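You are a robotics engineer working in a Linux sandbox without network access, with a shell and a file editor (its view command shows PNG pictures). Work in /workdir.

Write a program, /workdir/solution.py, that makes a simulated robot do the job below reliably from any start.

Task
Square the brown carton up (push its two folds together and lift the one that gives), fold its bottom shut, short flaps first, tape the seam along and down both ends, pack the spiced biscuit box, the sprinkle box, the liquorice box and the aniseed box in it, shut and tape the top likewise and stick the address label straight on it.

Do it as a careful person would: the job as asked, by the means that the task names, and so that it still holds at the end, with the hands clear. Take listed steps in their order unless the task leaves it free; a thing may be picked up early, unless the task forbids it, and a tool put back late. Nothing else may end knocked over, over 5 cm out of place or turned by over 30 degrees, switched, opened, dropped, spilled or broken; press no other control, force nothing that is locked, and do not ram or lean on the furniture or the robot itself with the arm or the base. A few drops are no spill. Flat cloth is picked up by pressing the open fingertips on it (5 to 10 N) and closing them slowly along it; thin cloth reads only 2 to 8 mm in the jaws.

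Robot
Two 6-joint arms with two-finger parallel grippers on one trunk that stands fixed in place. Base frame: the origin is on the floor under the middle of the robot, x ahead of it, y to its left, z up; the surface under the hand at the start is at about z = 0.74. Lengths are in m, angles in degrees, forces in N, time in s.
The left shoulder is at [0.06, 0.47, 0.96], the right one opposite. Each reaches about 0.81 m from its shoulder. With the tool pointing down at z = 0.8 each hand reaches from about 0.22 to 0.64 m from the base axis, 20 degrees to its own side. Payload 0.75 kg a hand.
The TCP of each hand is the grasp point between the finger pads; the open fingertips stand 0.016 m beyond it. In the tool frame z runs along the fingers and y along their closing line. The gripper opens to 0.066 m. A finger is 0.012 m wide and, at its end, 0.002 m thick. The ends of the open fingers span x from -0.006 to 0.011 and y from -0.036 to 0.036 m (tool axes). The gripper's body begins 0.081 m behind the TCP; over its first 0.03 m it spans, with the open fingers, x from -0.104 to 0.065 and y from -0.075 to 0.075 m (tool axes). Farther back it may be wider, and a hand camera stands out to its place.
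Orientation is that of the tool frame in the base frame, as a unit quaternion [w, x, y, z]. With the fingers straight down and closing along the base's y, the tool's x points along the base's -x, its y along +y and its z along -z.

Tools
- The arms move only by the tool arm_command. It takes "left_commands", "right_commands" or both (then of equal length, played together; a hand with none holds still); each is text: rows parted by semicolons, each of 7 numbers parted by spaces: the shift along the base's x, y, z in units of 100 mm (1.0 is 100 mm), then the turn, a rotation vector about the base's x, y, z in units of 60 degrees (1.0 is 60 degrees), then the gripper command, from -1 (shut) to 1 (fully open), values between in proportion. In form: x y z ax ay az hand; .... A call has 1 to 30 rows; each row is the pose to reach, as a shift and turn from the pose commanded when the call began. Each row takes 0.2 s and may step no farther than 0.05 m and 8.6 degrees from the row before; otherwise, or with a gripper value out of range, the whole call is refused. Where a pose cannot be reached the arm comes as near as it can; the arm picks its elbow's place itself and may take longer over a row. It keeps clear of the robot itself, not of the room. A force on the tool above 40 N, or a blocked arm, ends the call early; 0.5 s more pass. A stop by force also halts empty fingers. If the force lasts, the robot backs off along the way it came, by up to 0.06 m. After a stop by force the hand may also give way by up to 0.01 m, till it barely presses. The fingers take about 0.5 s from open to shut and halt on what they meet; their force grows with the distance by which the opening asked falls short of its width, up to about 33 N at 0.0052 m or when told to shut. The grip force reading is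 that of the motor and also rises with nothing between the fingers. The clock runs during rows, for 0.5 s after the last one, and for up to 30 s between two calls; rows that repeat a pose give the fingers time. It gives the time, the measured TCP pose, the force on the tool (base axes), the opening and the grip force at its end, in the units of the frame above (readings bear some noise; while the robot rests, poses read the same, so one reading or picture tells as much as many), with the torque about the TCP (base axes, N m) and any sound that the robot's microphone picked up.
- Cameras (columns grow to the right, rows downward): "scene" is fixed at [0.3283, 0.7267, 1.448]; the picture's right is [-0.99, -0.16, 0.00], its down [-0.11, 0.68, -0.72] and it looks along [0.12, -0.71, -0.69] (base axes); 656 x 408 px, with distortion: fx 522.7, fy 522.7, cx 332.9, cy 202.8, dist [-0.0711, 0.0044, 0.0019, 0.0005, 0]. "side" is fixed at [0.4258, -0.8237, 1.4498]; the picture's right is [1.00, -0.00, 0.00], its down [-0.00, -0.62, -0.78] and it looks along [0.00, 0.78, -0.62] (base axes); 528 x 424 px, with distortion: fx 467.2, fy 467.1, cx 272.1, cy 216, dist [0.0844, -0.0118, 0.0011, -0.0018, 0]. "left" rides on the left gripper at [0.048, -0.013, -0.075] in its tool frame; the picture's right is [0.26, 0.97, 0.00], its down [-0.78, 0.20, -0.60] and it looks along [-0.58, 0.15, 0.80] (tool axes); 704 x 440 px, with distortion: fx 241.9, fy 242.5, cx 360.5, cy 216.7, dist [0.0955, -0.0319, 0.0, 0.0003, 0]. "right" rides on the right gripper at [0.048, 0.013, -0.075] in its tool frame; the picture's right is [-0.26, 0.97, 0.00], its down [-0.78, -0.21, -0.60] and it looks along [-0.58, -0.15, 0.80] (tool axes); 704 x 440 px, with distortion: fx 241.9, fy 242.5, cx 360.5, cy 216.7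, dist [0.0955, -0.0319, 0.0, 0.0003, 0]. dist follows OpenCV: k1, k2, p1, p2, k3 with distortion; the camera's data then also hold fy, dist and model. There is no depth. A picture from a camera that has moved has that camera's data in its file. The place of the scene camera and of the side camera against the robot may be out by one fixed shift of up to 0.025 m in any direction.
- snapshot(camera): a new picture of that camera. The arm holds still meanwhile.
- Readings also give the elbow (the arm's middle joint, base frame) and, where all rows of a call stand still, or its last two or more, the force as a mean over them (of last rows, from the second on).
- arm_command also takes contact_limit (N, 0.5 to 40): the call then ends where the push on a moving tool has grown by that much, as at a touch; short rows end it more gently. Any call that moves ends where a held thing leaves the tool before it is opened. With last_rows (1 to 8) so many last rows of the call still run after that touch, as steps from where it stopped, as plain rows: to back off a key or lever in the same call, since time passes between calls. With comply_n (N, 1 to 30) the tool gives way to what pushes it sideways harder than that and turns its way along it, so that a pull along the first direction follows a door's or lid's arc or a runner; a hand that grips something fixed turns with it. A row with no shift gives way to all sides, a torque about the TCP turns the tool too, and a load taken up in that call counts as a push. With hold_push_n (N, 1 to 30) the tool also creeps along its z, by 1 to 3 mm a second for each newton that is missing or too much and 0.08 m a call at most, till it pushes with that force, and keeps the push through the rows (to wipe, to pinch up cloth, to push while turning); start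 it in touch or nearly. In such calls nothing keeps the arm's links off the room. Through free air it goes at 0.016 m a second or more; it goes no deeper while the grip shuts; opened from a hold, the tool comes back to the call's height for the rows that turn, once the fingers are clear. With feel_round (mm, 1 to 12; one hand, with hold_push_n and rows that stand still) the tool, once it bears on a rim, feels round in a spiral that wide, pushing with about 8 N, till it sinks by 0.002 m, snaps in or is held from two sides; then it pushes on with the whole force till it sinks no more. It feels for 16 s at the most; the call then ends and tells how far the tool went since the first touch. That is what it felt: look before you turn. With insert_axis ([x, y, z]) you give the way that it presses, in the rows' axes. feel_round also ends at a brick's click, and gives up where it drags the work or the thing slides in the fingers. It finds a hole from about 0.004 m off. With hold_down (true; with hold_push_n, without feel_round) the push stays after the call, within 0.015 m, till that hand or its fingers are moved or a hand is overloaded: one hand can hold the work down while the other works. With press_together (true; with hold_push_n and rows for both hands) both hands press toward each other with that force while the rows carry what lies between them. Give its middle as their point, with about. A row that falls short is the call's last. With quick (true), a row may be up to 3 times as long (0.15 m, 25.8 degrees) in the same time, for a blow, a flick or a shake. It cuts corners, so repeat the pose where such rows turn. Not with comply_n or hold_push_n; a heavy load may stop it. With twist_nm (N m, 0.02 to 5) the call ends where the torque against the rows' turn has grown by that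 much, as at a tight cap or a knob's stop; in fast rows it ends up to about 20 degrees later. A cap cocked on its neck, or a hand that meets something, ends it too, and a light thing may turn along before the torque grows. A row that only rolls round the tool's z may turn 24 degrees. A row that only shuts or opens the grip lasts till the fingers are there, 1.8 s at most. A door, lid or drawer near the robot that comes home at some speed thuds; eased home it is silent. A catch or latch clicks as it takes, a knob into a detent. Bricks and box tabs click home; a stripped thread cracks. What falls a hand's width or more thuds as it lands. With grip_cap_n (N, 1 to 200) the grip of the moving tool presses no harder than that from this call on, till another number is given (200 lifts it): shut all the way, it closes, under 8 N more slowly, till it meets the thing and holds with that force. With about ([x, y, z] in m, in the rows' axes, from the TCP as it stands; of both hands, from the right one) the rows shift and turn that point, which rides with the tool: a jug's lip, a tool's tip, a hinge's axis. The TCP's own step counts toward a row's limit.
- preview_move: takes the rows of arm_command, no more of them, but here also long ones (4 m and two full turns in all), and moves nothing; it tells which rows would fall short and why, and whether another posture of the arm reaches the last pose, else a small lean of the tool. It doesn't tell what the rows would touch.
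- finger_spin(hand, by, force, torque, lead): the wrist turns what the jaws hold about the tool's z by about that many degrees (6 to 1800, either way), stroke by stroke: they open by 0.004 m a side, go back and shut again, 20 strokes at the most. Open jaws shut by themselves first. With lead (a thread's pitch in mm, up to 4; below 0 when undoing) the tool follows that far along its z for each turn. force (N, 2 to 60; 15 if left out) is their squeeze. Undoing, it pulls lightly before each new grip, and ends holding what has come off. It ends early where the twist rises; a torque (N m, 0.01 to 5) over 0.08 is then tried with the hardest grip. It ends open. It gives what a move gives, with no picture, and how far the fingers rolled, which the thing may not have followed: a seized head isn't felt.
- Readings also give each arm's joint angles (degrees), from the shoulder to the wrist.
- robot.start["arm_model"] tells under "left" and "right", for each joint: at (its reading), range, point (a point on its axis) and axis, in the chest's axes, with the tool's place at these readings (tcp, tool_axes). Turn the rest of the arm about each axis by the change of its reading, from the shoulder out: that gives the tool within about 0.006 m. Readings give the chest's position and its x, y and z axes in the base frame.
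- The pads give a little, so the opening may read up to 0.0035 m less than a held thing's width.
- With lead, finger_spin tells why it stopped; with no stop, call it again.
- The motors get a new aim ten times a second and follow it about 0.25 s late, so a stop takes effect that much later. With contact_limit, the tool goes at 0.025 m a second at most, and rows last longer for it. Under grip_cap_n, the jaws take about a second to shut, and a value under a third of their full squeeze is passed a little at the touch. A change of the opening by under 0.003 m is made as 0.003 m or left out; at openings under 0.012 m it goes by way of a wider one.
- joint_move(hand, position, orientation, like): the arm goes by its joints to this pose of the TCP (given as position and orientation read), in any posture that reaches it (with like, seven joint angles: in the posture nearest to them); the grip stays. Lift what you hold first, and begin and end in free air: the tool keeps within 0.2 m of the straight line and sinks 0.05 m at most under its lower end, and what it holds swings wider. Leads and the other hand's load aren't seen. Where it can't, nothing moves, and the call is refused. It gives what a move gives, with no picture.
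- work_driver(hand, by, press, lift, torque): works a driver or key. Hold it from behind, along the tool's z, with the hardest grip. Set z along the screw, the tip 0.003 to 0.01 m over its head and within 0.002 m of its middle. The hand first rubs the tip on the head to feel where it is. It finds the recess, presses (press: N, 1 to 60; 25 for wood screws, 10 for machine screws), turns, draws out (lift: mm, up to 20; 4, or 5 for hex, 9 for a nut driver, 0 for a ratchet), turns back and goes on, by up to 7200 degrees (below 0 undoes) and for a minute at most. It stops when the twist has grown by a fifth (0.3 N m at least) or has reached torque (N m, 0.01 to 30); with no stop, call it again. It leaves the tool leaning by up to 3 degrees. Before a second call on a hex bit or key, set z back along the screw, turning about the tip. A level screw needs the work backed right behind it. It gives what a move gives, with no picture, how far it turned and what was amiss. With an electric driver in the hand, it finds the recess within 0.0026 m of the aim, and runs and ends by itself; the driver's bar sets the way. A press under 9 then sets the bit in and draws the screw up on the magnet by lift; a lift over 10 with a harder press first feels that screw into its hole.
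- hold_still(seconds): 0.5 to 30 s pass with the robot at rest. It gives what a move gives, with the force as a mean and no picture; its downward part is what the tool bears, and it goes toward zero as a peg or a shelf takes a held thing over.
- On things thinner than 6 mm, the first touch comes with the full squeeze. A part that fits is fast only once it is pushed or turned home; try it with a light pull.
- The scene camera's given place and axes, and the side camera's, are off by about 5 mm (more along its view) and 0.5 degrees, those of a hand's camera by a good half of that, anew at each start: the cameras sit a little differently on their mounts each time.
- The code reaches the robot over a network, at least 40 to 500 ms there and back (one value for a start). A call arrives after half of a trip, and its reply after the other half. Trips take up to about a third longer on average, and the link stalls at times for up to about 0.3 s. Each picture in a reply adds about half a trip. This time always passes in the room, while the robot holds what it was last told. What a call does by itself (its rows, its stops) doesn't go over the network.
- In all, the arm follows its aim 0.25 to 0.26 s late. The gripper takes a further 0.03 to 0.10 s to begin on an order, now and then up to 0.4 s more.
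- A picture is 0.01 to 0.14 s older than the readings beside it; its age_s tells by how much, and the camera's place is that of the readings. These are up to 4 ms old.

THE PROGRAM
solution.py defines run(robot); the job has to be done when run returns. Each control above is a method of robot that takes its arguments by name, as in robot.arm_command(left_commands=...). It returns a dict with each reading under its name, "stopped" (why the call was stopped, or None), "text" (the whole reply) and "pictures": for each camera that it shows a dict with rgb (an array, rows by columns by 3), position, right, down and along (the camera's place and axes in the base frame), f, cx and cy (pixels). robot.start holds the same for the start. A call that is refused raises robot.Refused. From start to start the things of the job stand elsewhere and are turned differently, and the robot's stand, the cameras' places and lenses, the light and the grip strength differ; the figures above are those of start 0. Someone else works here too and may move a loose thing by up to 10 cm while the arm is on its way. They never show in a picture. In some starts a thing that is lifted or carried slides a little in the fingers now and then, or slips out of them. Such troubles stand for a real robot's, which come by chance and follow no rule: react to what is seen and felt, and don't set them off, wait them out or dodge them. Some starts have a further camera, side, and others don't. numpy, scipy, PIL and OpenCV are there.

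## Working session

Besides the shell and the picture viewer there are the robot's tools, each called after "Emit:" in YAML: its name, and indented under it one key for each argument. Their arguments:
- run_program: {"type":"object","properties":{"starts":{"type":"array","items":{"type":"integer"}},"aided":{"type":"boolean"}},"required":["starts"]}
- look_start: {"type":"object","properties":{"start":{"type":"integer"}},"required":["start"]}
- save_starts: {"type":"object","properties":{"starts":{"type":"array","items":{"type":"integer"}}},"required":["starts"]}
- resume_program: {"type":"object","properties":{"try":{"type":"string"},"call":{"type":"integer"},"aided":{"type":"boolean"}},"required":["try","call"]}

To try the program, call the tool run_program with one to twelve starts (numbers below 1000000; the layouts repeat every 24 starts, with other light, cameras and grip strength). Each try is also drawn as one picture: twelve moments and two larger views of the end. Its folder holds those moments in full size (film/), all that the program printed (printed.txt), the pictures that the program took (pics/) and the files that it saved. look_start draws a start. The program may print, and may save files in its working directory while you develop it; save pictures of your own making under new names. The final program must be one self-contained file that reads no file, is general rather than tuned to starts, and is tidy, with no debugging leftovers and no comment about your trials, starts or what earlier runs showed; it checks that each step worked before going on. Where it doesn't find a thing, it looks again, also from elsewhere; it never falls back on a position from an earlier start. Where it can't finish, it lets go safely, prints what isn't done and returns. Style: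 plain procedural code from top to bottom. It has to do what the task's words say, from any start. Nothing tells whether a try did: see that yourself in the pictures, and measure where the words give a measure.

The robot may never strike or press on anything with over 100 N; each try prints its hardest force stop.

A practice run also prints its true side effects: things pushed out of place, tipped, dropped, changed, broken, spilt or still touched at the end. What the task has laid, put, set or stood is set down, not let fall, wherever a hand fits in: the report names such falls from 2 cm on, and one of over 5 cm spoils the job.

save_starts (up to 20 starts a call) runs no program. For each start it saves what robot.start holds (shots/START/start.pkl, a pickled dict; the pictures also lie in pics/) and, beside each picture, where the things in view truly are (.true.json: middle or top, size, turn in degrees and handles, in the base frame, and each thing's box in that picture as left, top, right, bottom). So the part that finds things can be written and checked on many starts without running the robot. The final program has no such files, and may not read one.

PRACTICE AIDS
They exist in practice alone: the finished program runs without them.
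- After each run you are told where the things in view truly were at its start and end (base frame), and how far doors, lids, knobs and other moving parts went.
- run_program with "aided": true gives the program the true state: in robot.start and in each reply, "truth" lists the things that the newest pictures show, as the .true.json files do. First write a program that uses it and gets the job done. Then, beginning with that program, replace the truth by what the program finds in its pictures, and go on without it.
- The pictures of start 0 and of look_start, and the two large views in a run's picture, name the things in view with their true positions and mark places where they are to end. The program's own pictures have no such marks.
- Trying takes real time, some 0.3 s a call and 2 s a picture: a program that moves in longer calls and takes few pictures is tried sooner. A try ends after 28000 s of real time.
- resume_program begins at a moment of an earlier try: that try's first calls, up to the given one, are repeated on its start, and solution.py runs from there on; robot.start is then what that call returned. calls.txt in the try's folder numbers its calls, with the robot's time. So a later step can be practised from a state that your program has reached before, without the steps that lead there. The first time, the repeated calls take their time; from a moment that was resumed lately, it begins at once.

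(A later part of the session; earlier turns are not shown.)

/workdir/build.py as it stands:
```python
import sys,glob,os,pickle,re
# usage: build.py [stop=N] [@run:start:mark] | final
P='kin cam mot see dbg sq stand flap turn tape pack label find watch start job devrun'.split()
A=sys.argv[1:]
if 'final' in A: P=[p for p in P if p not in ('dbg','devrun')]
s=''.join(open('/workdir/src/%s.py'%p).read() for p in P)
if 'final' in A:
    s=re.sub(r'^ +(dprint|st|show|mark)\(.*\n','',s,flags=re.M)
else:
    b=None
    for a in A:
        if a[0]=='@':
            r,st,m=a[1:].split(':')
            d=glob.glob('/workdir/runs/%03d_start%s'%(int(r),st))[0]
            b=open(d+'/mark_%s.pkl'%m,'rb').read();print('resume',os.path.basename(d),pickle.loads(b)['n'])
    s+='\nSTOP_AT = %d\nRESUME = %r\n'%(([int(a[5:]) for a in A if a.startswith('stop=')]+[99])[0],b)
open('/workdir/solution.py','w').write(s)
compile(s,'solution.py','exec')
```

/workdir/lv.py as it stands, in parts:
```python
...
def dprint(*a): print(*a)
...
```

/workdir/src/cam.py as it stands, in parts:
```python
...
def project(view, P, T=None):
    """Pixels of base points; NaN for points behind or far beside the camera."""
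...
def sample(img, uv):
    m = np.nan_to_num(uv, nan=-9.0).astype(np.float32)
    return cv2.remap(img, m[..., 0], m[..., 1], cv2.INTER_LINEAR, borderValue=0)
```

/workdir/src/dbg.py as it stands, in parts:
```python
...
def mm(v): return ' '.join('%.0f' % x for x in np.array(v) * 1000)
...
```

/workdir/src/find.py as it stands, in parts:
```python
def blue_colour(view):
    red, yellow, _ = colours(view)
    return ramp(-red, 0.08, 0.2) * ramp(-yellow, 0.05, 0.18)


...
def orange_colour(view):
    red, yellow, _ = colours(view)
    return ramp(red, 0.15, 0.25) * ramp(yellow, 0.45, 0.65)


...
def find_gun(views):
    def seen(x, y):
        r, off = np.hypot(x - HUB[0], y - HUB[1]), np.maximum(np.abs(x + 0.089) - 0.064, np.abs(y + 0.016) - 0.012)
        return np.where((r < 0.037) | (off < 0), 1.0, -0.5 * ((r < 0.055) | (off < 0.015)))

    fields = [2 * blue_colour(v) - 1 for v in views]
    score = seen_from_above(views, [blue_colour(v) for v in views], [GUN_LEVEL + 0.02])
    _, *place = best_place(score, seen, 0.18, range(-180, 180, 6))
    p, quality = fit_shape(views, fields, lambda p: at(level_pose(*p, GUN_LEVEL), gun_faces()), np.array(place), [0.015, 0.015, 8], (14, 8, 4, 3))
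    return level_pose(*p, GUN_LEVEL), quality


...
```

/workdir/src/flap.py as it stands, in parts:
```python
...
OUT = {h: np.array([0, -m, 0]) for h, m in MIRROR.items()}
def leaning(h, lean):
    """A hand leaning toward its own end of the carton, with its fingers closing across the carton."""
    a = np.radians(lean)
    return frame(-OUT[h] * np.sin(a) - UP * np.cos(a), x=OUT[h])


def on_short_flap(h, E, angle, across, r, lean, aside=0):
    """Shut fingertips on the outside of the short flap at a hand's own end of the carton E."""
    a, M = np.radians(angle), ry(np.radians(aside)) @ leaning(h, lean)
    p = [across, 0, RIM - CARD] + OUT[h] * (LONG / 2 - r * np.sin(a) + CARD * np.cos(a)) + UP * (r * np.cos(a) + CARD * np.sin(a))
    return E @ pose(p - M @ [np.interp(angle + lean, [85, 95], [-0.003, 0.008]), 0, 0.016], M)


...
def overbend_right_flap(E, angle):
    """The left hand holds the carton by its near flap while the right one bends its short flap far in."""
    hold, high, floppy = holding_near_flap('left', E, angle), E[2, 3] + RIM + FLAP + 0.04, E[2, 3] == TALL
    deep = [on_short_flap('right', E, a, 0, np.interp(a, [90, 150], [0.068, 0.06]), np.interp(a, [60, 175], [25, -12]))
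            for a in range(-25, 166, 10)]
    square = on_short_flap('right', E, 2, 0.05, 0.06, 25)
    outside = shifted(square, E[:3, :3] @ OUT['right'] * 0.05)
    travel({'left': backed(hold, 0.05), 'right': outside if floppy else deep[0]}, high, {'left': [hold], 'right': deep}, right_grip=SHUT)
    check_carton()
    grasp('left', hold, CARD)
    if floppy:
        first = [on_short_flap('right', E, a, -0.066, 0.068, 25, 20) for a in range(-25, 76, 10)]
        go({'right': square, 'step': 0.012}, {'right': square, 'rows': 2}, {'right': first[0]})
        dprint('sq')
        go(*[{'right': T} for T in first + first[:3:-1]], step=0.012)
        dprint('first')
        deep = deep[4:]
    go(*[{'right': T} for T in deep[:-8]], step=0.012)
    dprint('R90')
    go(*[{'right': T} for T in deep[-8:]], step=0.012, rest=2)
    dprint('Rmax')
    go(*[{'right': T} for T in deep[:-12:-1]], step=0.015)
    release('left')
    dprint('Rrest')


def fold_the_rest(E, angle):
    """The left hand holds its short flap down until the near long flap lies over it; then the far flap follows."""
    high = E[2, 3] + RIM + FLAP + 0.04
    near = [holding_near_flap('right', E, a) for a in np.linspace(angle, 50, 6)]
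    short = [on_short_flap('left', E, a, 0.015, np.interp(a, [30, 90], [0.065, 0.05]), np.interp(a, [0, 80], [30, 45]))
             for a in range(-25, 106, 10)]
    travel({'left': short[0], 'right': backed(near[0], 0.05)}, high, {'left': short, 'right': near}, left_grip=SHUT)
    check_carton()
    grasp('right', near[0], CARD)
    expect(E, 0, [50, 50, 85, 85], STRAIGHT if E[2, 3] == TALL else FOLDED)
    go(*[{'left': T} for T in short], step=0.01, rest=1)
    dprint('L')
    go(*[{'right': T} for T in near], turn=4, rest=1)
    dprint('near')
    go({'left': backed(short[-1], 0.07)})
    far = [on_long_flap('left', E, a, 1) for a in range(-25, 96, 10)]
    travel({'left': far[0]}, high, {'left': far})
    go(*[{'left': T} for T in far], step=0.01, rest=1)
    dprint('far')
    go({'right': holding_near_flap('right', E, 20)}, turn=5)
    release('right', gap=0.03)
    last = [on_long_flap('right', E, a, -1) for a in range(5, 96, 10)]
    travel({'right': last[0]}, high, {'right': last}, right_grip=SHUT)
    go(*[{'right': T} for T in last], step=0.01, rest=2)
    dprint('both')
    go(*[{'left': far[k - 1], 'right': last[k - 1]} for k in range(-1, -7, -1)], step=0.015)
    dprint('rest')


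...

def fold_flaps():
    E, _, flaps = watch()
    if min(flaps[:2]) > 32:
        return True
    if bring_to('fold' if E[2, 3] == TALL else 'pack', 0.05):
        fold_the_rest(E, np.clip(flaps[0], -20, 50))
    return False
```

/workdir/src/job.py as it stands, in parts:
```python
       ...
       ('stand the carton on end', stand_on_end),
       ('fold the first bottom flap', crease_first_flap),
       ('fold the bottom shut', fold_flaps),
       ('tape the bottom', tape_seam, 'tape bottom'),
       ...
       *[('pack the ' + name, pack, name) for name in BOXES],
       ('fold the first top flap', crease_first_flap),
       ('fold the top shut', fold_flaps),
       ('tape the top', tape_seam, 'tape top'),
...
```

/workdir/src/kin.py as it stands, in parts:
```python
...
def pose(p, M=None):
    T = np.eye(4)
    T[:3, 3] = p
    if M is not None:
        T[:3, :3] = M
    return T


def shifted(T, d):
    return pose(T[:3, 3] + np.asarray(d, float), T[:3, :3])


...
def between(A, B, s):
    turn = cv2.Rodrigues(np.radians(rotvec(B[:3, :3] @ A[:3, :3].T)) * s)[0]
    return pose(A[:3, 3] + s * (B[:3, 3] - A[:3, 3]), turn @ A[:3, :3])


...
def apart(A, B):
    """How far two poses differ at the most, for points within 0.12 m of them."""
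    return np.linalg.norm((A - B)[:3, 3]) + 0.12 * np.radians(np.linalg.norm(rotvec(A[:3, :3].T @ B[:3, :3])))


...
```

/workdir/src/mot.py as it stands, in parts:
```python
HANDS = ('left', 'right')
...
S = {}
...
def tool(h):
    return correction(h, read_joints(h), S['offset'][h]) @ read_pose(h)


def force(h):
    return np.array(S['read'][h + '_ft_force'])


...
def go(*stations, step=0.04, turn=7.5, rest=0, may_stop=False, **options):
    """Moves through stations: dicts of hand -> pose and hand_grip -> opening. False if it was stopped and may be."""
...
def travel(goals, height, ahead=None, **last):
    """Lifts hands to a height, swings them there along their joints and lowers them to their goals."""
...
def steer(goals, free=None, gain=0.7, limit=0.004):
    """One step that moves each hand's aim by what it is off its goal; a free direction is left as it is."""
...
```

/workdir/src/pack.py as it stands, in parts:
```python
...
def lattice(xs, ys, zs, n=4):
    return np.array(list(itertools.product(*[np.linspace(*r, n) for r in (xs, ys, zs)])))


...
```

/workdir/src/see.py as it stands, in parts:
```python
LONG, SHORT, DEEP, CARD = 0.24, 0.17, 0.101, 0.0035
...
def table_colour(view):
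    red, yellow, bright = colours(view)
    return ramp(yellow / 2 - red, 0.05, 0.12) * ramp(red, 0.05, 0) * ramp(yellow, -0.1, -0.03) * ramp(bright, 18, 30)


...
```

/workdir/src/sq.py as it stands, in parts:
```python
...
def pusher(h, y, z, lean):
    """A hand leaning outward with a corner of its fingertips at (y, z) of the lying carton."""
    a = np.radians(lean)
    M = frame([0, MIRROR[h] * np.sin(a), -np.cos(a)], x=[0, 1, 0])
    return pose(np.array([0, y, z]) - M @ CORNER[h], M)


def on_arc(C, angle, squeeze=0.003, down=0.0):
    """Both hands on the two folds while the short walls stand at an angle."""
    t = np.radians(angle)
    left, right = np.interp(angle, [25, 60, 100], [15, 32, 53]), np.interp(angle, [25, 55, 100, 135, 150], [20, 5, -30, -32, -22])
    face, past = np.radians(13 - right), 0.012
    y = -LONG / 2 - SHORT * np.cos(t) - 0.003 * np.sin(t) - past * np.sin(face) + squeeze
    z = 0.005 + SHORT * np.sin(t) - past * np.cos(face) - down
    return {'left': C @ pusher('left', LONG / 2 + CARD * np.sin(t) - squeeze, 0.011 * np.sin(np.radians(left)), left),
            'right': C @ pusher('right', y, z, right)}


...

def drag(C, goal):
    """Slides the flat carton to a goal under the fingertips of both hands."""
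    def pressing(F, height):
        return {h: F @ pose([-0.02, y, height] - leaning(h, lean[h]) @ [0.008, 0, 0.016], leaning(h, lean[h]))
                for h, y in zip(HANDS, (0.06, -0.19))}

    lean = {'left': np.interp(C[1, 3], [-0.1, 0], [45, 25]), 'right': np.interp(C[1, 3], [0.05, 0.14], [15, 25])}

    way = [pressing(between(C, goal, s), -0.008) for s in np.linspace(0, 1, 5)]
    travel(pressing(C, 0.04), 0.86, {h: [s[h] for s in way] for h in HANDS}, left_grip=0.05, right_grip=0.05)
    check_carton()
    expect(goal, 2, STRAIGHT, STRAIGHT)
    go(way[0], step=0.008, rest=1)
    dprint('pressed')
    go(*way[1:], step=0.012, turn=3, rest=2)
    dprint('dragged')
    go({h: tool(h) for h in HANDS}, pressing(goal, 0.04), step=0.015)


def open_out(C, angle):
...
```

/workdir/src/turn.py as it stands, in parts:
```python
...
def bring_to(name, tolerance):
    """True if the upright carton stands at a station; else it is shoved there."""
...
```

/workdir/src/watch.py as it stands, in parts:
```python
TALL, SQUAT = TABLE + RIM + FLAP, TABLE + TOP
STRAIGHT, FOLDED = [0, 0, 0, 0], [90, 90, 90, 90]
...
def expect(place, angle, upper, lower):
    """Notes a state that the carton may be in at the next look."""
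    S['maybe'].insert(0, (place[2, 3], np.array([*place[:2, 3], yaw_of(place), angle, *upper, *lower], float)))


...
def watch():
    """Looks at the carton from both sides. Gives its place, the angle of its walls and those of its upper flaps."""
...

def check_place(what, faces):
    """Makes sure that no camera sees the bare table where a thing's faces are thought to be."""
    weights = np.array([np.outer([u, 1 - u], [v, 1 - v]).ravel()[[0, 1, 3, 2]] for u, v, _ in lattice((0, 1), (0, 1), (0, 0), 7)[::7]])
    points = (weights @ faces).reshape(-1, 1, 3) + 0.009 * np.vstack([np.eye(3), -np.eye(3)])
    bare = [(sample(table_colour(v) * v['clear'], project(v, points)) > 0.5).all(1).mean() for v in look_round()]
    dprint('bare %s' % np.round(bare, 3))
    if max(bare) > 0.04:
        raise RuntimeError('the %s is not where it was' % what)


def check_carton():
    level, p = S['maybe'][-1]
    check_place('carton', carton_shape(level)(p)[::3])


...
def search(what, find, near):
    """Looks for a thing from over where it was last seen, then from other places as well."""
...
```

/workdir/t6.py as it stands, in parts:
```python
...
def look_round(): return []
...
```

View /workdir/v/a.png

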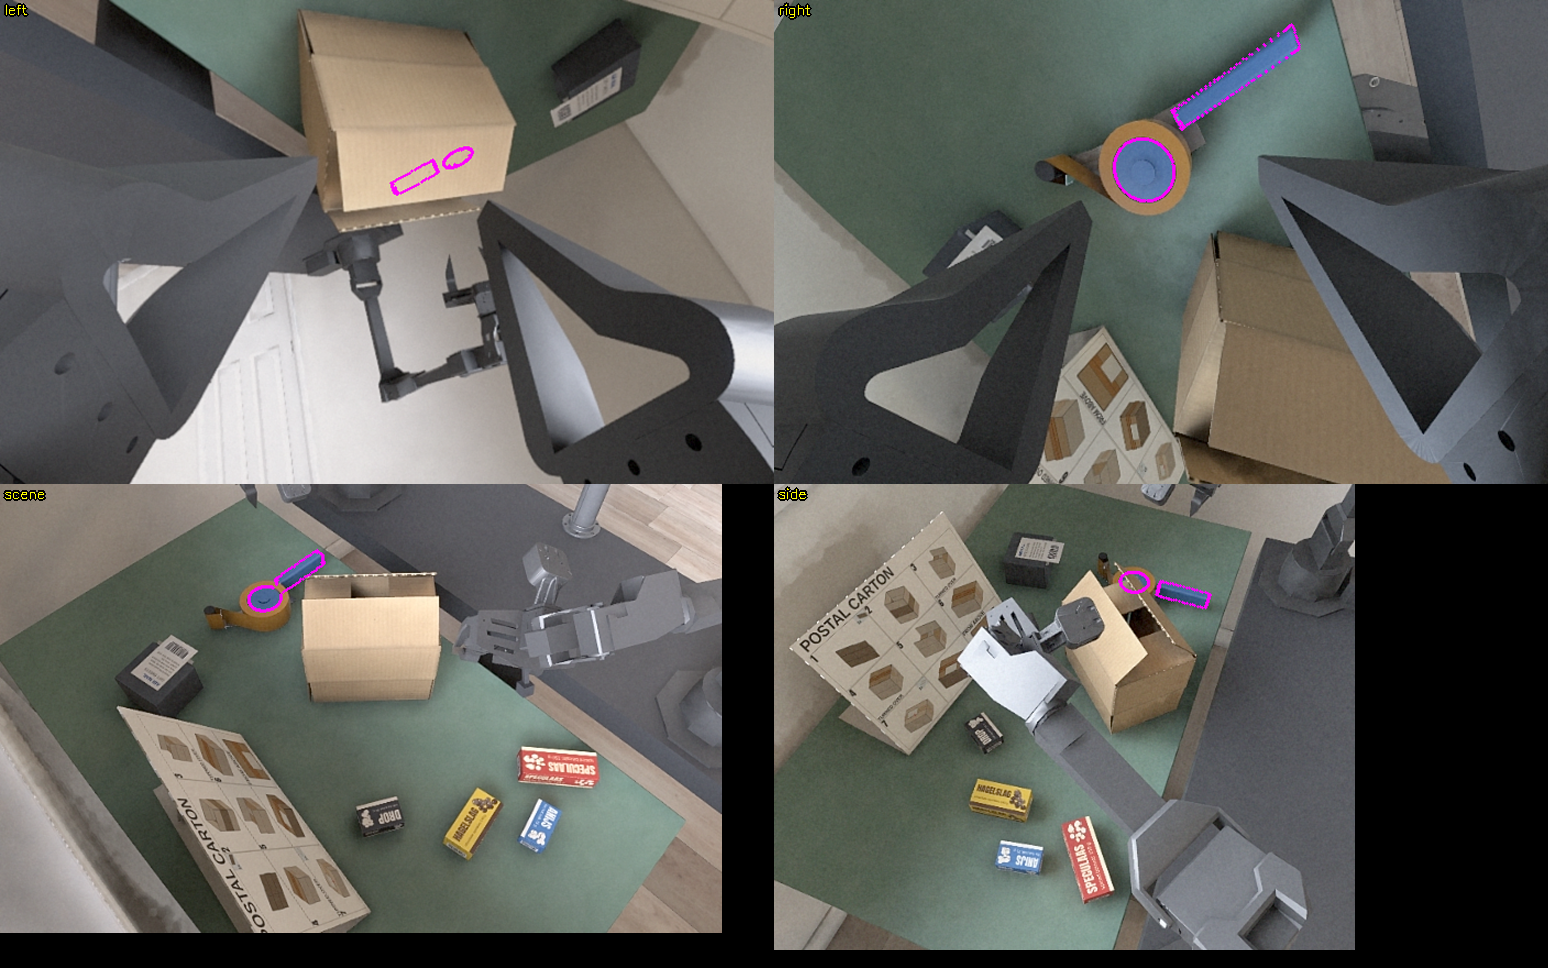

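```bash
cd /workdir; python3 - <<'EOF'
import re
def sub(f,a,b,n=1):
    s=open('src/'+f).read(); assert a in s,(f,a); open('src/'+f,'w').write(s.replace(a,b) if n==0 else s.replace(a,b,n))
open('ed.py','w').write('''def sub(f,a,b,n=1):
    s=open('/workdir/src/'+f).read(); assert a in s,(f,a); open('/workdir/src/'+f,'w').write(s.replace(a,b) if n==0 else s.replace(a,b,n))
def put(f,name,text):
    """replace function name in file f by text"""
    import re
    s=open('/workdir/src/'+f).read(); m=re.search(r'^def %s\\(.*?(?=^\\S|\\Z)'%name,s,re.M|re.S); assert m,name
    tail=s[m.end():]
    open('/workdir/src/'+f,'w').write(s[:m.start()]+(text.strip('\\n')+('\\n\\n\\n' if tail else '\\n') if text.strip() else '')+tail)
''')
from ed import *
sub('find.py',"    fields = [2 * blue_colour(v) - 1 for v in views]\n","    fields = [blue_colour(v) - table_colour(v) - orange_colour(v) for v in views]\n")
put('sq.py','drag','''
def drag(C, goal):
    """Slides the flat carton to a goal under the fingertips of both hands."""
    def pressing(F, heights):
        return {h: F @ pose([-0.02, y, z] - leaning(h, lean[h]) @ [0.008, 0, 0.016], leaning(h, lean[h]))
                for h, y, z in zip(HANDS, (0.06, -0.19), heights)}

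    lean = {'left': np.interp(C[1, 3], [-0.1, 0], [45, 25]), 'right': np.interp(C[1, 3], [0.05, 0.14], [15, 25])}
    way, heights = [between(C, goal, s) for s in np.linspace(0, 1, 2 + int(apart(C, goal) / 0.035))], np.array([0.002, 0.004])
    travel(pressing(C, (0.04, 0.04)), 0.86, {h: [pressing(F, heights)[h] for F in way] for h in HANDS}, left_grip=0.05, right_grip=0.05)
    check_carton()
    expect(goal, 2, STRAIGHT, STRAIGHT)
    go(pressing(C, heights), step=0.007, rest=1)
    for F in [C] + way:
        heights -= np.clip([(15 - force(h)[2]) / 4000 for h in HANDS], -0.003, 0.003)
        go(pressing(F, heights), step=0.012, turn=3, rest=1)
    dprint('dragged %s' % mm(heights))
    go({h: tool(h) for h in HANDS}, pressing(goal, (0.04, 0.04)), step=0.015)
''')
sub('sq.py',"""    return {'left': C @ pusher('left', LONG / 2 + CARD * np.sin(t) - squeeze, 0.011 * np.sin(np.radians(left)), left),""",
"""    up = np.interp(angle, [30, 54], [0, 0.005])
    return {'left': C @ pusher('left', LONG / 2 + CARD * np.sin(t) - up * np.cos(t) - squeeze, 0.011 * np.sin(np.radians(left)) + up, left),""")
put('watch.py','check_place','''
def check_place(what, faces):
    """Makes sure that no camera sees the bare table where a thing's faces are thought to be, unless a new look has confirmed them."""
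    weights = np.array([np.outer([u, 1 - u], [v, 1 - v]).ravel()[[0, 1, 3, 2]] for u, v, _ in lattice((0, 1), (0, 1), (0, 0), 7)[::7]])
    points = (weights @ faces).reshape(-1, 1, 3) + 0.013 * np.vstack([np.eye(3), -np.eye(3)])
    bare = [(sample(table_colour(v) * v['clear'], project(v, points)) > 0.5).all(1).mean() for v in look_round()]
    dprint('bare %s' % np.round(bare, 3))
    if max(bare) > 0.04 and np.abs(faces - S.pop('doubted', 0)).max() > 0.008:
        S['doubted'] = faces
        raise RuntimeError('the %s is not where it was' % what)
''')
sub('flap.py',"""    go(*[{'right': T} for T in deep[-8:]], step=0.012, rest=2)
""","""    go(*[{'right': T} for T in deep[-8:]], {'right': shifted(deep[-1], E[:3, :3] @ OUT['right'] * 0.02)}, step=0.012, rest=2)
""")
sub('flap.py',"""    short = [on_short_flap('left', E, a, 0.015, np.interp(a, [30, 90], [0.065, 0.05]), np.interp(a, [0, 80], [30, 45]))
             for a in range(-25, 106, 10)]""","""    short = [on_short_flap('left', E, a, 0.03, np.interp(a, [30, 90], [0.065, 0.05]), np.interp(a, [0, 80], [30, 45]))
             for a in range(-25, 106, 10)]""")
sub('flap.py',"""    dprint('L')
""","""    dprint('L')
    for _ in range(4):
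        if tool('left')[2, 3] > short[-2][2, 3] and force('left')[2] < 22:
            go(steer({'left': short[-1]}, limit=0.006), rest=1)
            dprint('L')
""")
put('flap.py','crease_first_flap','')
put('flap.py','fold_flaps','''
def fold_flaps():
    E, _, flaps = watch()
    if min(flaps[:2]) > 32:
        return True
    if not bring_to('fold' if E[2, 3] == TALL else 'pack', 0.045):
        return False
    if max(flaps[:2]) < 15:
        overbend_right_flap(E, max(flaps[0], -20))
        expect(E, 0, [*flaps[:3], 85], STRAIGHT if E[2, 3] == TALL else FOLDED)
        E, _, flaps = watch()
    fold_the_rest(E, np.clip(flaps[0], -20, 50))
    return False
''')
sub('job.py',"       ('fold the first bottom flap', crease_first_flap),\n","")
sub('job.py',"       ('fold the first top flap', crease_first_flap),\n","")
sub('devrun.py',"k > 10","k > 9")
EOF
grep -n "crease_first\|JOB" t6.py | head; python3 build.py
```

```text
39:    for what,step,*args in JOB[1:]:
```

Emit:
run_program:
  starts: [18,0,1,2]
  aided: true

```text
start 18: the program ran to its end; ended at 1035 s after 592 calls; force stops 1, the hardest at 42 N; side effects: none; picture: runs/103_start18/film.png
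truly, at the start (base frame, m): brown carton middle [0.45, 0.035, 0.742], turned -90.0 degrees; spiced biscuit box middle [0.371, 0.256, 0.76], turned 163.0 degrees; brown carton inside top [0.405, 0.035, 0.828], turned -90.0 degrees; sprinkle box middle [0.468, 0.392, 0.76], turned 17.0 degrees; liquorice box middle [0.609, 0.355, 0.755], turned 0.0 degrees; aniseed box middle [0.637, 0.107, 0.756], turned -41.0 degrees; address label middle [0.665, -0.32, 0.815], turned -90.0 degrees; brown carton front bottom flap middle [0.356, 0.035, 0.742], turned to 0.0 degrees (shut 90.0, open 0.0); brown carton back bottom flap middle [0.356, -0.135, 0.752], turned to 0.0 degrees (shut 90.0, open 0.0); brown carton left bottom flap middle [0.36, 0.07, 0.749], turned to 0.0 degrees (shut 90.0, open 0.0); brown carton right bottom flap middle [0.36, -0.17, 0.745], turned to -0.0 degrees (shut 90.0, open 0.0); brown carton back wall middle [0.45, -0.135, 0.752], turned to 178.0 degrees (shut 90.0, open 0.0); brown carton left wall middle [0.45, 0.07, 0.749], turned to 2.0 degrees (shut 90.0, open 0.0); brown carton right wall middle [0.45, -0.17, 0.745], turned to 2.0 degrees (shut 90.0, open 0.0); brown carton left top flap middle [0.54, 0.07, 0.749], turned to 0.0 degrees (shut 90.0, open 0.0); brown carton front top flap middle [0.544, 0.035, 0.742], turned to 0.0 degrees (shut 90.0, open 0.0)
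truly, at the end (base frame, m): brown carton middle [0.529, 0.002, 0.792], turned -92.0 degrees; spiced biscuit box middle [0.484, 0.044, 0.767], turned 88.0 degrees; liquorice box middle [0.488, 0.045, 0.802], turned 88.0 degrees; address label middle [0.665, -0.32, 0.815], turned -90.0 degrees; brown carton left top flap middle [0.446, 0.123, 0.882], turned to 1.0 degrees (shut 90.0, open 0.0); brown carton left wall middle [0.446, 0.124, 0.792], turned to 87.9 degrees (shut 90.0, open 0.0); brown carton right top flap middle [0.439, -0.077, 0.837], turned to 93.4 degrees (shut 90.0, open 0.0); brown carton right wall middle [0.439, -0.12, 0.792], turned to 87.9 degrees (shut 90.0, open 0.0); brown carton back top flap middle [0.374, 0.001, 0.882], turned to 25.5 degrees (shut 90.0, open 0.0); blue tape gun middle [0.27, -0.555, 0.766], turned 87.0 degrees; brown carton left bottom flap middle [0.446, 0.081, 0.745], turned to 89.7 degrees (shut 90.0, open 0.0); brown carton back wall middle [0.356, 0.002, 0.792], turned to 92.1 degrees (shut 90.0, open 0.0); brown carton front top flap middle [0.53, 0.002, 0.886], turned to -1.5 degrees (shut 90.0, open 0.0); label feeder middle [0.691, -0.32, 0.777], turned -90.0 degrees
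truly, parts that move: brown carton front bottom flap turns from 90 (shut) to 0 (open) degrees: 0 at the start, -0.5 to 90.3 on the way, 90 at the end; brown carton back bottom flap turns from 90 (shut) to 0 (open) degrees: 0 at the start, -14.4 to 90.3 on the way, 90.1 at the end; brown carton left bottom flap turns from 90 (shut) to 0 (open) degrees: 0 at the start, 0 to 97.5 on the way, 89.7 at the end; brown carton right bottom flap turns from 90 (shut) to 0 (open) degrees: -0 at the start, -0 to 142.1 on the way, 89.7 at the end; brown carton back wall turns from 90 (shut) to 0 (open) degrees: 178 at the start, 45 to 178 on the way, 92.1 at the end; brown carton left wall turns from 90 (shut) to 0 (open) degrees: 2 at the start, 2 to 135 on the way, 87.9 at the end; brown carton right wall turns from 90 (shut) to 0 (open) degrees: 2 at the start, 2 to 91.9 on the way, 87.9 at the end; brown carton left top flap turns from 90 (shut) to 0 (open) degrees: 0 at the start, -4.2 to 2 on the way, 1 at the end
NOT DONE fold the top shut

start 0: the program ran to its end; ended at 383 s after 272 calls; force stops 1, the hardest at 56 N; side effects: none; picture: runs/103_start0/film.png
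truly, at the start (base frame, m): brown carton middle [0.339, -0.108, 0.742], turned -88.0 degrees; spiced biscuit box middle [0.395, 0.128, 0.76], turned 179.0 degrees; brown carton inside top [0.294, -0.109, 0.828], turned -88.0 degrees; sprinkle box middle [0.26, 0.277, 0.76], turned -170.0 degrees; liquorice box middle [0.46, 0.296, 0.755], turned -80.0 degrees; aniseed box middle [0.536, 0.037, 0.756], turned 128.0 degrees; address label middle [0.635, -0.374, 0.815], turned -123.0 degrees; brown carton back wall middle [0.343, -0.278, 0.752], turned to 178.0 degrees (shut 90.0, open 0.0); brown carton back top flap middle [0.437, -0.276, 0.752], turned to 0.0 degrees (shut 90.0, open 0.0); brown carton front top flap middle [0.432, -0.106, 0.742], turned to 0.0 degrees (shut 90.0, open 0.0); brown carton left wall middle [0.338, -0.073, 0.749], turned to 2.0 degrees (shut 90.0, open 0.0); brown carton right wall middle [0.344, -0.313, 0.745], turned to 2.0 degrees (shut 90.0, open 0.0); brown carton left top flap middle [0.428, -0.071, 0.749], turned to 0.0 degrees (shut 90.0, open 0.0); brown carton right top flap middle [0.434, -0.311, 0.745], turned to -0.0 degrees (shut 90.0, open 0.0); brown carton back bottom flap middle [0.249, -0.28, 0.752], turned to 0.0 degrees (shut 90.0, open 0.0); brown carton front bottom flap middle [0.245, -0.111, 0.742], turned to 0.0 degrees (shut 90.0, open 0.0)
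truly, at the end (base frame, m): brown carton middle [0.221, -0.08, 0.876], turned -68.0 degrees; spiced biscuit box middle [0.417, 0.4, 0.76], turned 19.0 degrees; brown carton inside top [0.301, -0.047, 0.921], turned -68.0 degrees; sprinkle box middle [0.26, 0.277, 0.76], turned -170.0 degrees; liquorice box middle [0.46, 0.296, 0.755], turned -80.0 degrees; aniseed box middle [0.559, 0.33, 0.756], turned 104.0 degrees; address label middle [0.635, -0.374, 0.815], turned -123.0 degrees; brown carton right bottom flap middle [0.341, -0.145, 0.966], turned to 1.5 degrees (shut 90.0, open 0.0); brown carton right wall middle [0.341, -0.146, 0.876], turned to 99.9 degrees (shut 90.0, open 0.0); brown carton left bottom flap middle [0.248, 0.079, 0.966], turned to 0.0 degrees (shut 90.0, open 0.0); brown carton front bottom flap middle [0.22, -0.08, 0.97], turned to -1.4 degrees (shut 90.0, open 0.0); brown carton left wall middle [0.248, 0.079, 0.876], turned to 99.9 degrees (shut 90.0, open 0.0); brown carton right top flap middle [0.342, -0.147, 0.787], turned to -1.2 degrees (shut 90.0, open 0.0); brown carton back bottom flap middle [0.369, 0.013, 0.97], turned to -1.6 degrees (shut 90.0, open 0.0); brown carton back wall middle [0.368, 0.013, 0.876], turned to 80.1 degrees (shut 90.0, open 0.0); brown carton left top flap middle [0.248, 0.079, 0.787], turned to 0.0 degrees (shut 90.0, open 0.0)
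truly, parts that move: brown carton back wall turns from 90 (shut) to 0 (open) degrees: 178 at the start, 45 to 178 on the way, 80.1 at the end; brown carton back top flap turns from 90 (shut) to 0 (open) degrees: 0 at the start, 0 to 2 on the way, 0.6 at the end; brown carton front top flap turns from 90 (shut) to 0 (open) degrees: 0 at the start, -1.2 to 0.8 on the way, -0.3 at the end; brown carton left wall turns from 90 (shut) to 0 (open) degrees: 2 at the start, 2 to 135 on the way, 99.9 at the end; brown carton right wall turns from 90 (shut) to 0 (open) degrees: 2 at the start, 2 to 135 on the way, 99.9 at the end; brown carton left top flap turns from 90 (shut) to 0 (open) degrees: 0 at the start, 0 to 0 on the way, 0 at the end; brown carton right top flap turns from 90 (shut) to 0 (open) degrees: -0 at the start, -1.3 to -0 on the way, -1.2 at the end; brown carton back bottom flap turns from 90 (shut) to 0 (open) degrees: 0 at the start, -14.6 to 0.2 on the way, -1.6 at the end
NOT DONE fold the bottom shut

start 1: the program ran to its end; ended at 1070 s after 696 calls; force stops 0; side effects: none; picture: runs/103_start1/film.png
truly, at the start (base frame, m): brown carton middle [0.443, -0.025, 0.742], turned -90.0 degrees; spiced biscuit box middle [0.308, 0.314, 0.76], turned -50.0 degrees; brown carton inside top [0.398, -0.026, 0.828], turned -90.0 degrees; sprinkle box middle [0.504, 0.273, 0.76], turned -170.0 degrees; liquorice box middle [0.554, 0.166, 0.755], turned -30.0 degrees; aniseed box middle [0.28, 0.123, 0.756], turned 32.0 degrees; address label middle [0.705, -0.366, 0.815], turned -78.0 degrees; brown carton front bottom flap middle [0.349, -0.026, 0.742], turned to 0.0 degrees (shut 90.0, open 0.0); brown carton back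 bottom flap middle [0.35, -0.196, 0.752], turned to 0.0 degrees (shut 90.0, open 0.0); brown carton left bottom flap middle [0.353, 0.009, 0.749], turned to 0.0 degrees (shut 90.0, open 0.0); brown carton back wall middle [0.444, -0.195, 0.752], turned to 178.0 degrees (shut 90.0, open 0.0); brown carton left wall middle [0.442, 0.01, 0.749], turned to 2.0 degrees (shut 90.0, open 0.0); brown carton front top flap middle [0.537, -0.025, 0.742], turned to 0.0 degrees (shut 90.0, open 0.0); brown carton back top flap middle [0.538, -0.194, 0.752], turned to 0.0 degrees (shut 90.0, open 0.0); brown carton left top flap middle [0.532, 0.011, 0.749], turned to 0.0 degrees (shut 90.0, open 0.0); blue tape gun middle [0.412, -0.384, 0.769], turned 1.0 degrees
truly, at the end (base frame, m): brown carton middle [0.465, -0.03, 0.792], turned -67.0 degrees; address label middle [0.344, -0.084, 0.845], turned 23.0 degrees; brown carton right top flap middle [0.416, -0.138, 0.837], turned to 92.6 degrees (shut 90.0, open 0.0); brown carton right wall middle [0.433, -0.177, 0.792], turned to 89.0 degrees (shut 90.0, open 0.0); brown carton back top flap middle [0.346, -0.083, 0.843], turned to 90.2 degrees (shut 90.0, open 0.0); blue tape gun middle [0.415, -0.382, 0.769], turned 2.0 degrees; brown carton back wall middle [0.306, -0.1, 0.792], turned to 91.0 degrees (shut 90.0, open 0.0); brown carton front top flap middle [0.426, -0.047, 0.843], turned to 90.2 degrees (shut 90.0, open 0.0); brown carton left wall middle [0.338, 0.047, 0.792], turned to 89.0 degrees (shut 90.0, open 0.0); brown carton left top flap middle [0.356, 0.008, 0.839], turned to 89.9 degrees (shut 90.0, open 0.0)
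truly, parts that move: brown carton front bottom flap turns from 90 (shut) to 0 (open) degrees: 0 at the start, -2.4 to 90.3 on the way, 90 at the end; brown carton back bottom flap turns from 90 (shut) to 0 (open) degrees: 0 at the start, -15.4 to 90.3 on the way, 90 at the end; brown carton left bottom flap turns from 90 (shut) to 0 (open) degrees: 0 at the start, 0 to 96.7 on the way, 89.7 at the end; brown carton back wall turns from 90 (shut) to 0 (open) degrees: 178 at the start, 45 to 178 on the way, 91 at the end; brown carton left wall turns from 90 (shut) to 0 (open) degrees: 2 at the start, 2 to 135 on the way, 89 at the end; brown carton front top flap turns from 90 (shut) to 0 (open) degrees: 0 at the start, 0 to 90.3 on the way, 90.2 at the end; brown carton back top flap turns from 90 (shut) to 0 (open) degrees: 0 at the start, -2.4 to 90.3 on the way, 90.2 at the end; brown carton left top flap turns from 90 (shut) to 0 (open) degrees: 0 at the start, -0.6 to 96.8 on the way, 89.9 at the end
all done

start 2: the program ran to its end; ended at 1512 s after 867 calls; force stops 3, the hardest at 46 N; side effects: parcel label is still touched; picture: runs/103_start2/film.png
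truly, at the start (base frame, m): brown carton middle [0.4, -0.065, 0.742], turned -90.0 degrees; spiced biscuit box middle [0.401, 0.118, 0.76], turned 16.0 degrees; brown carton inside top [0.355, -0.065, 0.828], turned -90.0 degrees; sprinkle box middle [0.431, 0.268, 0.76], turned 179.0 degrees; liquorice box middle [0.598, -0.08, 0.755], turned -176.0 degrees; aniseed box middle [0.613, 0.228, 0.756], turned -121.0 degrees; address label middle [0.615, -0.42, 0.815], turned -90.0 degrees; brown carton front bottom flap middle [0.306, -0.065, 0.742], turned to 0.0 degrees (shut 90.0, open 0.0); brown carton back bottom flap middle [0.306, -0.235, 0.752], turned to 0.0 degrees (shut 90.0, open 0.0); brown carton left bottom flap middle [0.31, -0.03, 0.749], turned to 0.0 degrees (shut 90.0, open 0.0); brown carton back wall middle [0.4, -0.235, 0.752], turned to 178.0 degrees (shut 90.0, open 0.0); brown carton left wall middle [0.4, -0.03, 0.749], turned to 2.0 degrees (shut 90.0, open 0.0); brown carton right bottom flap middle [0.31, -0.27, 0.745], turned to -0.0 degrees (shut 90.0, open 0.0); brown carton right wall middle [0.4, -0.27, 0.745], turned to 2.0 degrees (shut 90.0, open 0.0); brown carton front top flap middle [0.494, -0.065, 0.742], turned to 0.0 degrees (shut 90.0, open 0.0); brown carton back top flap middle [0.494, -0.235, 0.752], turned to 0.0 degrees (shut 90.0, open 0.0)
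truly, at the end (base frame, m): brown carton middle [0.457, -0.024, 0.792], turned -67.0 degrees; address label middle [0.353, -0.307, 0.969], turned -14.0 degrees; brown carton right top flap middle [0.407, -0.131, 0.836], turned to 94.1 degrees (shut 90.0, open 0.0); brown carton right wall middle [0.424, -0.171, 0.792], turned to 89.0 degrees (shut 90.0, open 0.0); brown carton back top flap middle [0.337, -0.076, 0.843], turned to 90.2 degrees (shut 90.0, open 0.0); brown carton back wall middle [0.298, -0.093, 0.792], turned to 91.0 degrees (shut 90.0, open 0.0); brown carton front top flap middle [0.417, -0.04, 0.843], turned to 90.3 degrees (shut 90.0, open 0.0); brown carton left wall middle [0.33, 0.054, 0.792], turned to 89.0 degrees (shut 90.0, open 0.0); brown carton left top flap middle [0.347, 0.015, 0.839], turned to 90.0 degrees (shut 90.0, open 0.0); blue tape gun middle [0.413, -0.502, 0.769], turned -12.0 degrees; label feeder middle [0.642, -0.42, 0.777], turned -90.0 degrees
truly, parts that move: brown carton front bottom flap turns from 90 (shut) to 0 (open) degrees: 0 at the start, -1.8 to 90.3 on the way, 90 at the end; brown carton back bottom flap turns from 90 (shut) to 0 (open) degrees: 0 at the start, -15.1 to 90.3 on the way, 90 at the end; brown carton left bottom flap turns from 90 (shut) to 0 (open) degrees: 0 at the start, 0 to 95.8 on the way, 89.7 at the end; brown carton back wall turns from 90 (shut) to 0 (open) degrees: 178 at the start, 45 to 178 on the way, 91 at the end; brown carton left wall turns from 90 (shut) to 0 (open) degrees: 2 at the start, 2 to 135 on the way, 89 at the end; brown carton right bottom flap turns from 90 (shut) to 0 (open) degrees: -0 at the start, -0 to 142.2 on the way, 89.7 at the end; brown carton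 right wall turns from 90 (shut) to 0 (open) degrees: 2 at the start, 2 to 135 on the way, 89 at the end; brown carton front top flap turns from 90 (shut) to 0 (open) degrees: 0 at the start, -37.3 to 90.3 on the way, 90.3 at the end
NOT DONE stick the label on
```

View /workdir/runs/103_start1/film.png

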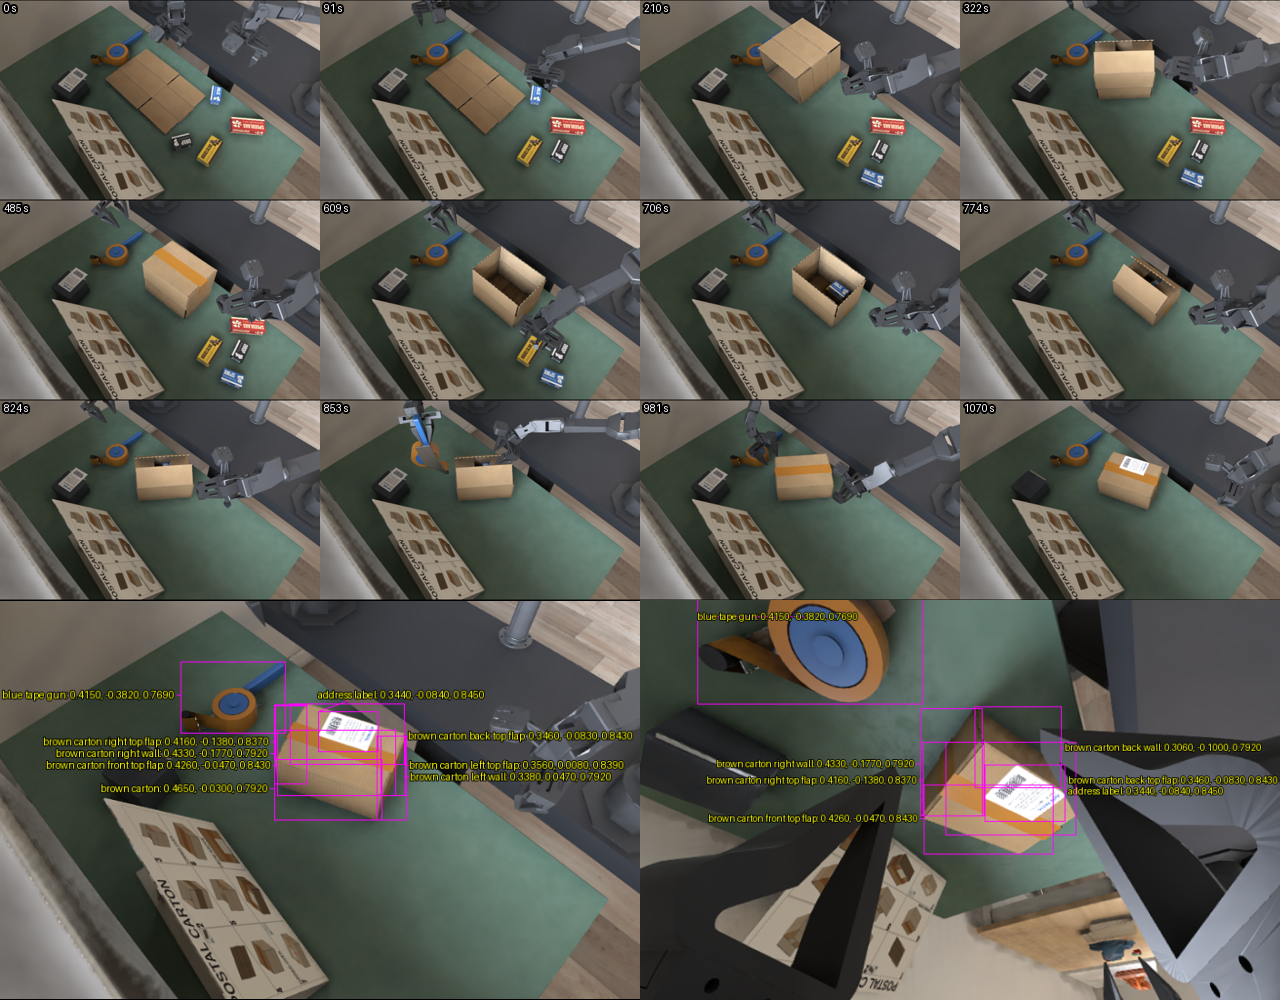

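```bash
cd /workdir; cat > lg.sh <<'EOF'
#!/bin/bash
# lg.sh run:start from to  (step numbers)
d=runs/$(printf %03d ${1%:*})_start${1#*:}
grep -v '^[0-9]*    \. ' $d/log.txt | grep -v 'bare \[0\.[ 0]*0\.[ 0]*0\.[ 0.]*\]' | sed -n "/== ${2:-0} /,/== ${3:-99} /p" | sed -e 's/(the readings are from.*//' -e 's/the force on the tool passed its limit//' -e 's/~//g' -e 's/  */ /g' -e 's/\[ /[/g' | grep -v 'Trouble: a move was cut short: stopped' | cut -c1-${W:-150}
EOF
chmod +x lg.sh; ./lg.sh 103:0 5 | head -36
```

```text
64 == 5 square the carton up t=112
69 watch q0.85 lying [340 -108] y2 a4 [2 -1 -2 3] ERR 1 2 y0.1 | C[339 -108 742] y-88 t0 w2 L0 R-0 F0 B0 F[0 1 -3][-6 1 -2]
82 dragged -8 8 | C[356 31 742] y-84 t0 w2 L0 R0 F0 B0 F[1 -2 13][-3 -10 12]
88 watch q0.90 lying [358 30] y6 a4 [3 1 -3 4] ERR 1 2 y0.3 | C[356 31 742] y-84 t0 w2 L0 R0 F0 B0 F[-7 2 -2][-1 -1 -4]
98 dragged 2 6 | C[371 43 742] y-88 t0 w2 L0 R0 F0 B0 F[-4 1 10][-4 -10 15]
104 watch q0.93 lying [373 42] y2 a3 [3 -1 -3 6] ERR 1 2 y0.2 | C[371 43 742] y-88 t0 w2 L0 R0 F0 B0 F[0 -1 -4][-1 0 -3]
133 half | C[374 47 744] y-89 t1 w50 L0 R0 F0 B0 F[2 5 -1][-3 -10 3]
136 103 | C[360 -85 747] y-89 t2 w102 L0 R0 F0 B0 F[2 3 1][-4 -6 19]
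138 142 | C[369 -93 742] y-91 t0 w135 L0 R0 F0 B0 F[1 0 -2][0 -5 33]
146 watch q0.73 lying [360 -129] y0 a83 [-2 -1 -3 3] ERR 0 -3 y0.8 | C[360 -123 742] y-90 t0 w82 L0 R0 F0 B0 F[-5 4 -2][-4 1 -2]
151 watch q0.82 lying [360 -128] y0 a83 [-1 -2 -2 2] ERR 0 -2 y0.7 | C[360 -123 742] y-90 t0 w82 L0 R0 F0 B0 F[4 -3 2][5 -1 2]
151 == 6 stand the carton on end t=229
157 flap 2.9 | C[347 -98 751] y-93 t6 w72 L0 R0 F0 B-15 F[3 0 0][0 0 -3]
164 watch q0.88 tall [346 -94] y18 a-10 [-1 -1 -2 -11] ERR -2 -1 y1.3 | C[260 -103 876] y-73 t90 w79 L0 R-0 F-0 B-2 F[-6 2 -4][6 1 2]
164 == 7 fold the bottom shut t=252
173 grasp 2.3 | C[259 -103 876] y-73 t90 w79 L0 R-0 F-1 B-2 F[0 0 5][0 -1 2]
174 sq | C[259 -103 876] y-73 t90 w86 L0 R0 F-1 B-2 F[0 0 4][4 2 0]
175 first | C[255 -104 876] y-73 t90 w102 L0 R2 F-1 B-2 F[-1 0 2][1 0 -3]
176 R90 | C[257 -104 876] y-73 t90 w129 L0 R5 F-2 B-2 F[-1 2 3][-3 -5 1]
177 STOP stopped in row 8 (right hand): at 56 N 
187 watch q0.43 tall [308 -71] y22 a-15 [-3 1 0 -14] ERR -1 -1 y0.8 | C[221 -80 876] y-68 t90 w100 L0 R2 F-1 B-2 F[-6 3 -3][-5 1 -3]
192 watch q0.45 tall [307 -74] y20 a-16 [-3 -1 -10 -6] ERR -3 0 y-1.2 | C[221 -80 876] y-68 t90 w100 L0 R2 F-1 B-2 F[0 2 -3][1 -1 -1]
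192 Trouble: the carton cannot be made out
202 watch q0.44 tall [308 -70] y22 a-14 [-3 1 -2 -14] ERR -1 -0 y0.3 | C[221 -80 876] y-68 t90 w100 L0 R2 F-1 B-2 F[-5 4 -3][-6 1 -4]
207 watch q0.47 tall [306 -69] y20 a-12 [-3 1 -9 -6] ERR -2 0 y-1.3 | C[221 -80 876] y-68 t90 w100 L0 R2 F-1 B-2 F[0 1 -3][-1 0 -4]
207 Trouble: the carton cannot be made out
217 watch q0.43 tall [308 -70] y22 a-14 [-3 1 -7 -14] ERR -1 -1 y0.7 | C[221 -80 876] y-68 t90 w100 L0 R2 F-1 B-2 F[-6 4 -3][-6 0 -3]
222 watch q0.47 tall [305 -69] y20 a-12 [-3 1 -8 -8] ERR -3 -0 y-1.3 | C[221 -80 876] y-68 t90 w100 L0 R2 F-1 B-2 F[0 0 -4][-1 -1 -4]
222 Trouble: the carton cannot be made out
232 watch q0.42 tall [307 -72] y22 a-16 [-3 0 -7 -14] ERR -2 -1 y0.9 | C[221 -80 876] y-68 t90 w100 L0 R2 F-1 B-2 F[-5 2 -3][-6 0 -3]
237 watch q0.46 tall [306 -70] y20 a-13 [-3 0 -10 -7] ERR -3 0 y-1.3 | C[221 -80 876] y-68 t90 w100 L0 R2 F-1 B-2 F[0 1 -4][-1 0 -4]
237 Trouble: the carton cannot be made out
247 watch q0.43 tall [308 -71] y22 a-15 [-4 1 -2 -15] ERR -1 -1 y0.9 | C[221 -80 876] y-68 t90 w100 L0 R2 F-1 B-2 F[-5 4 -3][-6 0 -2]
252 watch q0.45 tall [307 -72] y20 a-14 [-3 0 -9 -6] ERR -3 -0 y-1.4 | C[221 -80 876] y-68 t90 w100 L0 R2 F-1 B-2 F[2 0 -1][0 -1 -3]
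252 Trouble: the carton cannot be made out
262 watch q0.42 tall [308 -70] y22 a-15 [-3 1 -7 -14] ERR -1 -1 y0.6 | C[221 -80 876] y-68 t90 w100 L0 R2 F-1 B-2 F[-6 3 -4][-3 0 -3]
```

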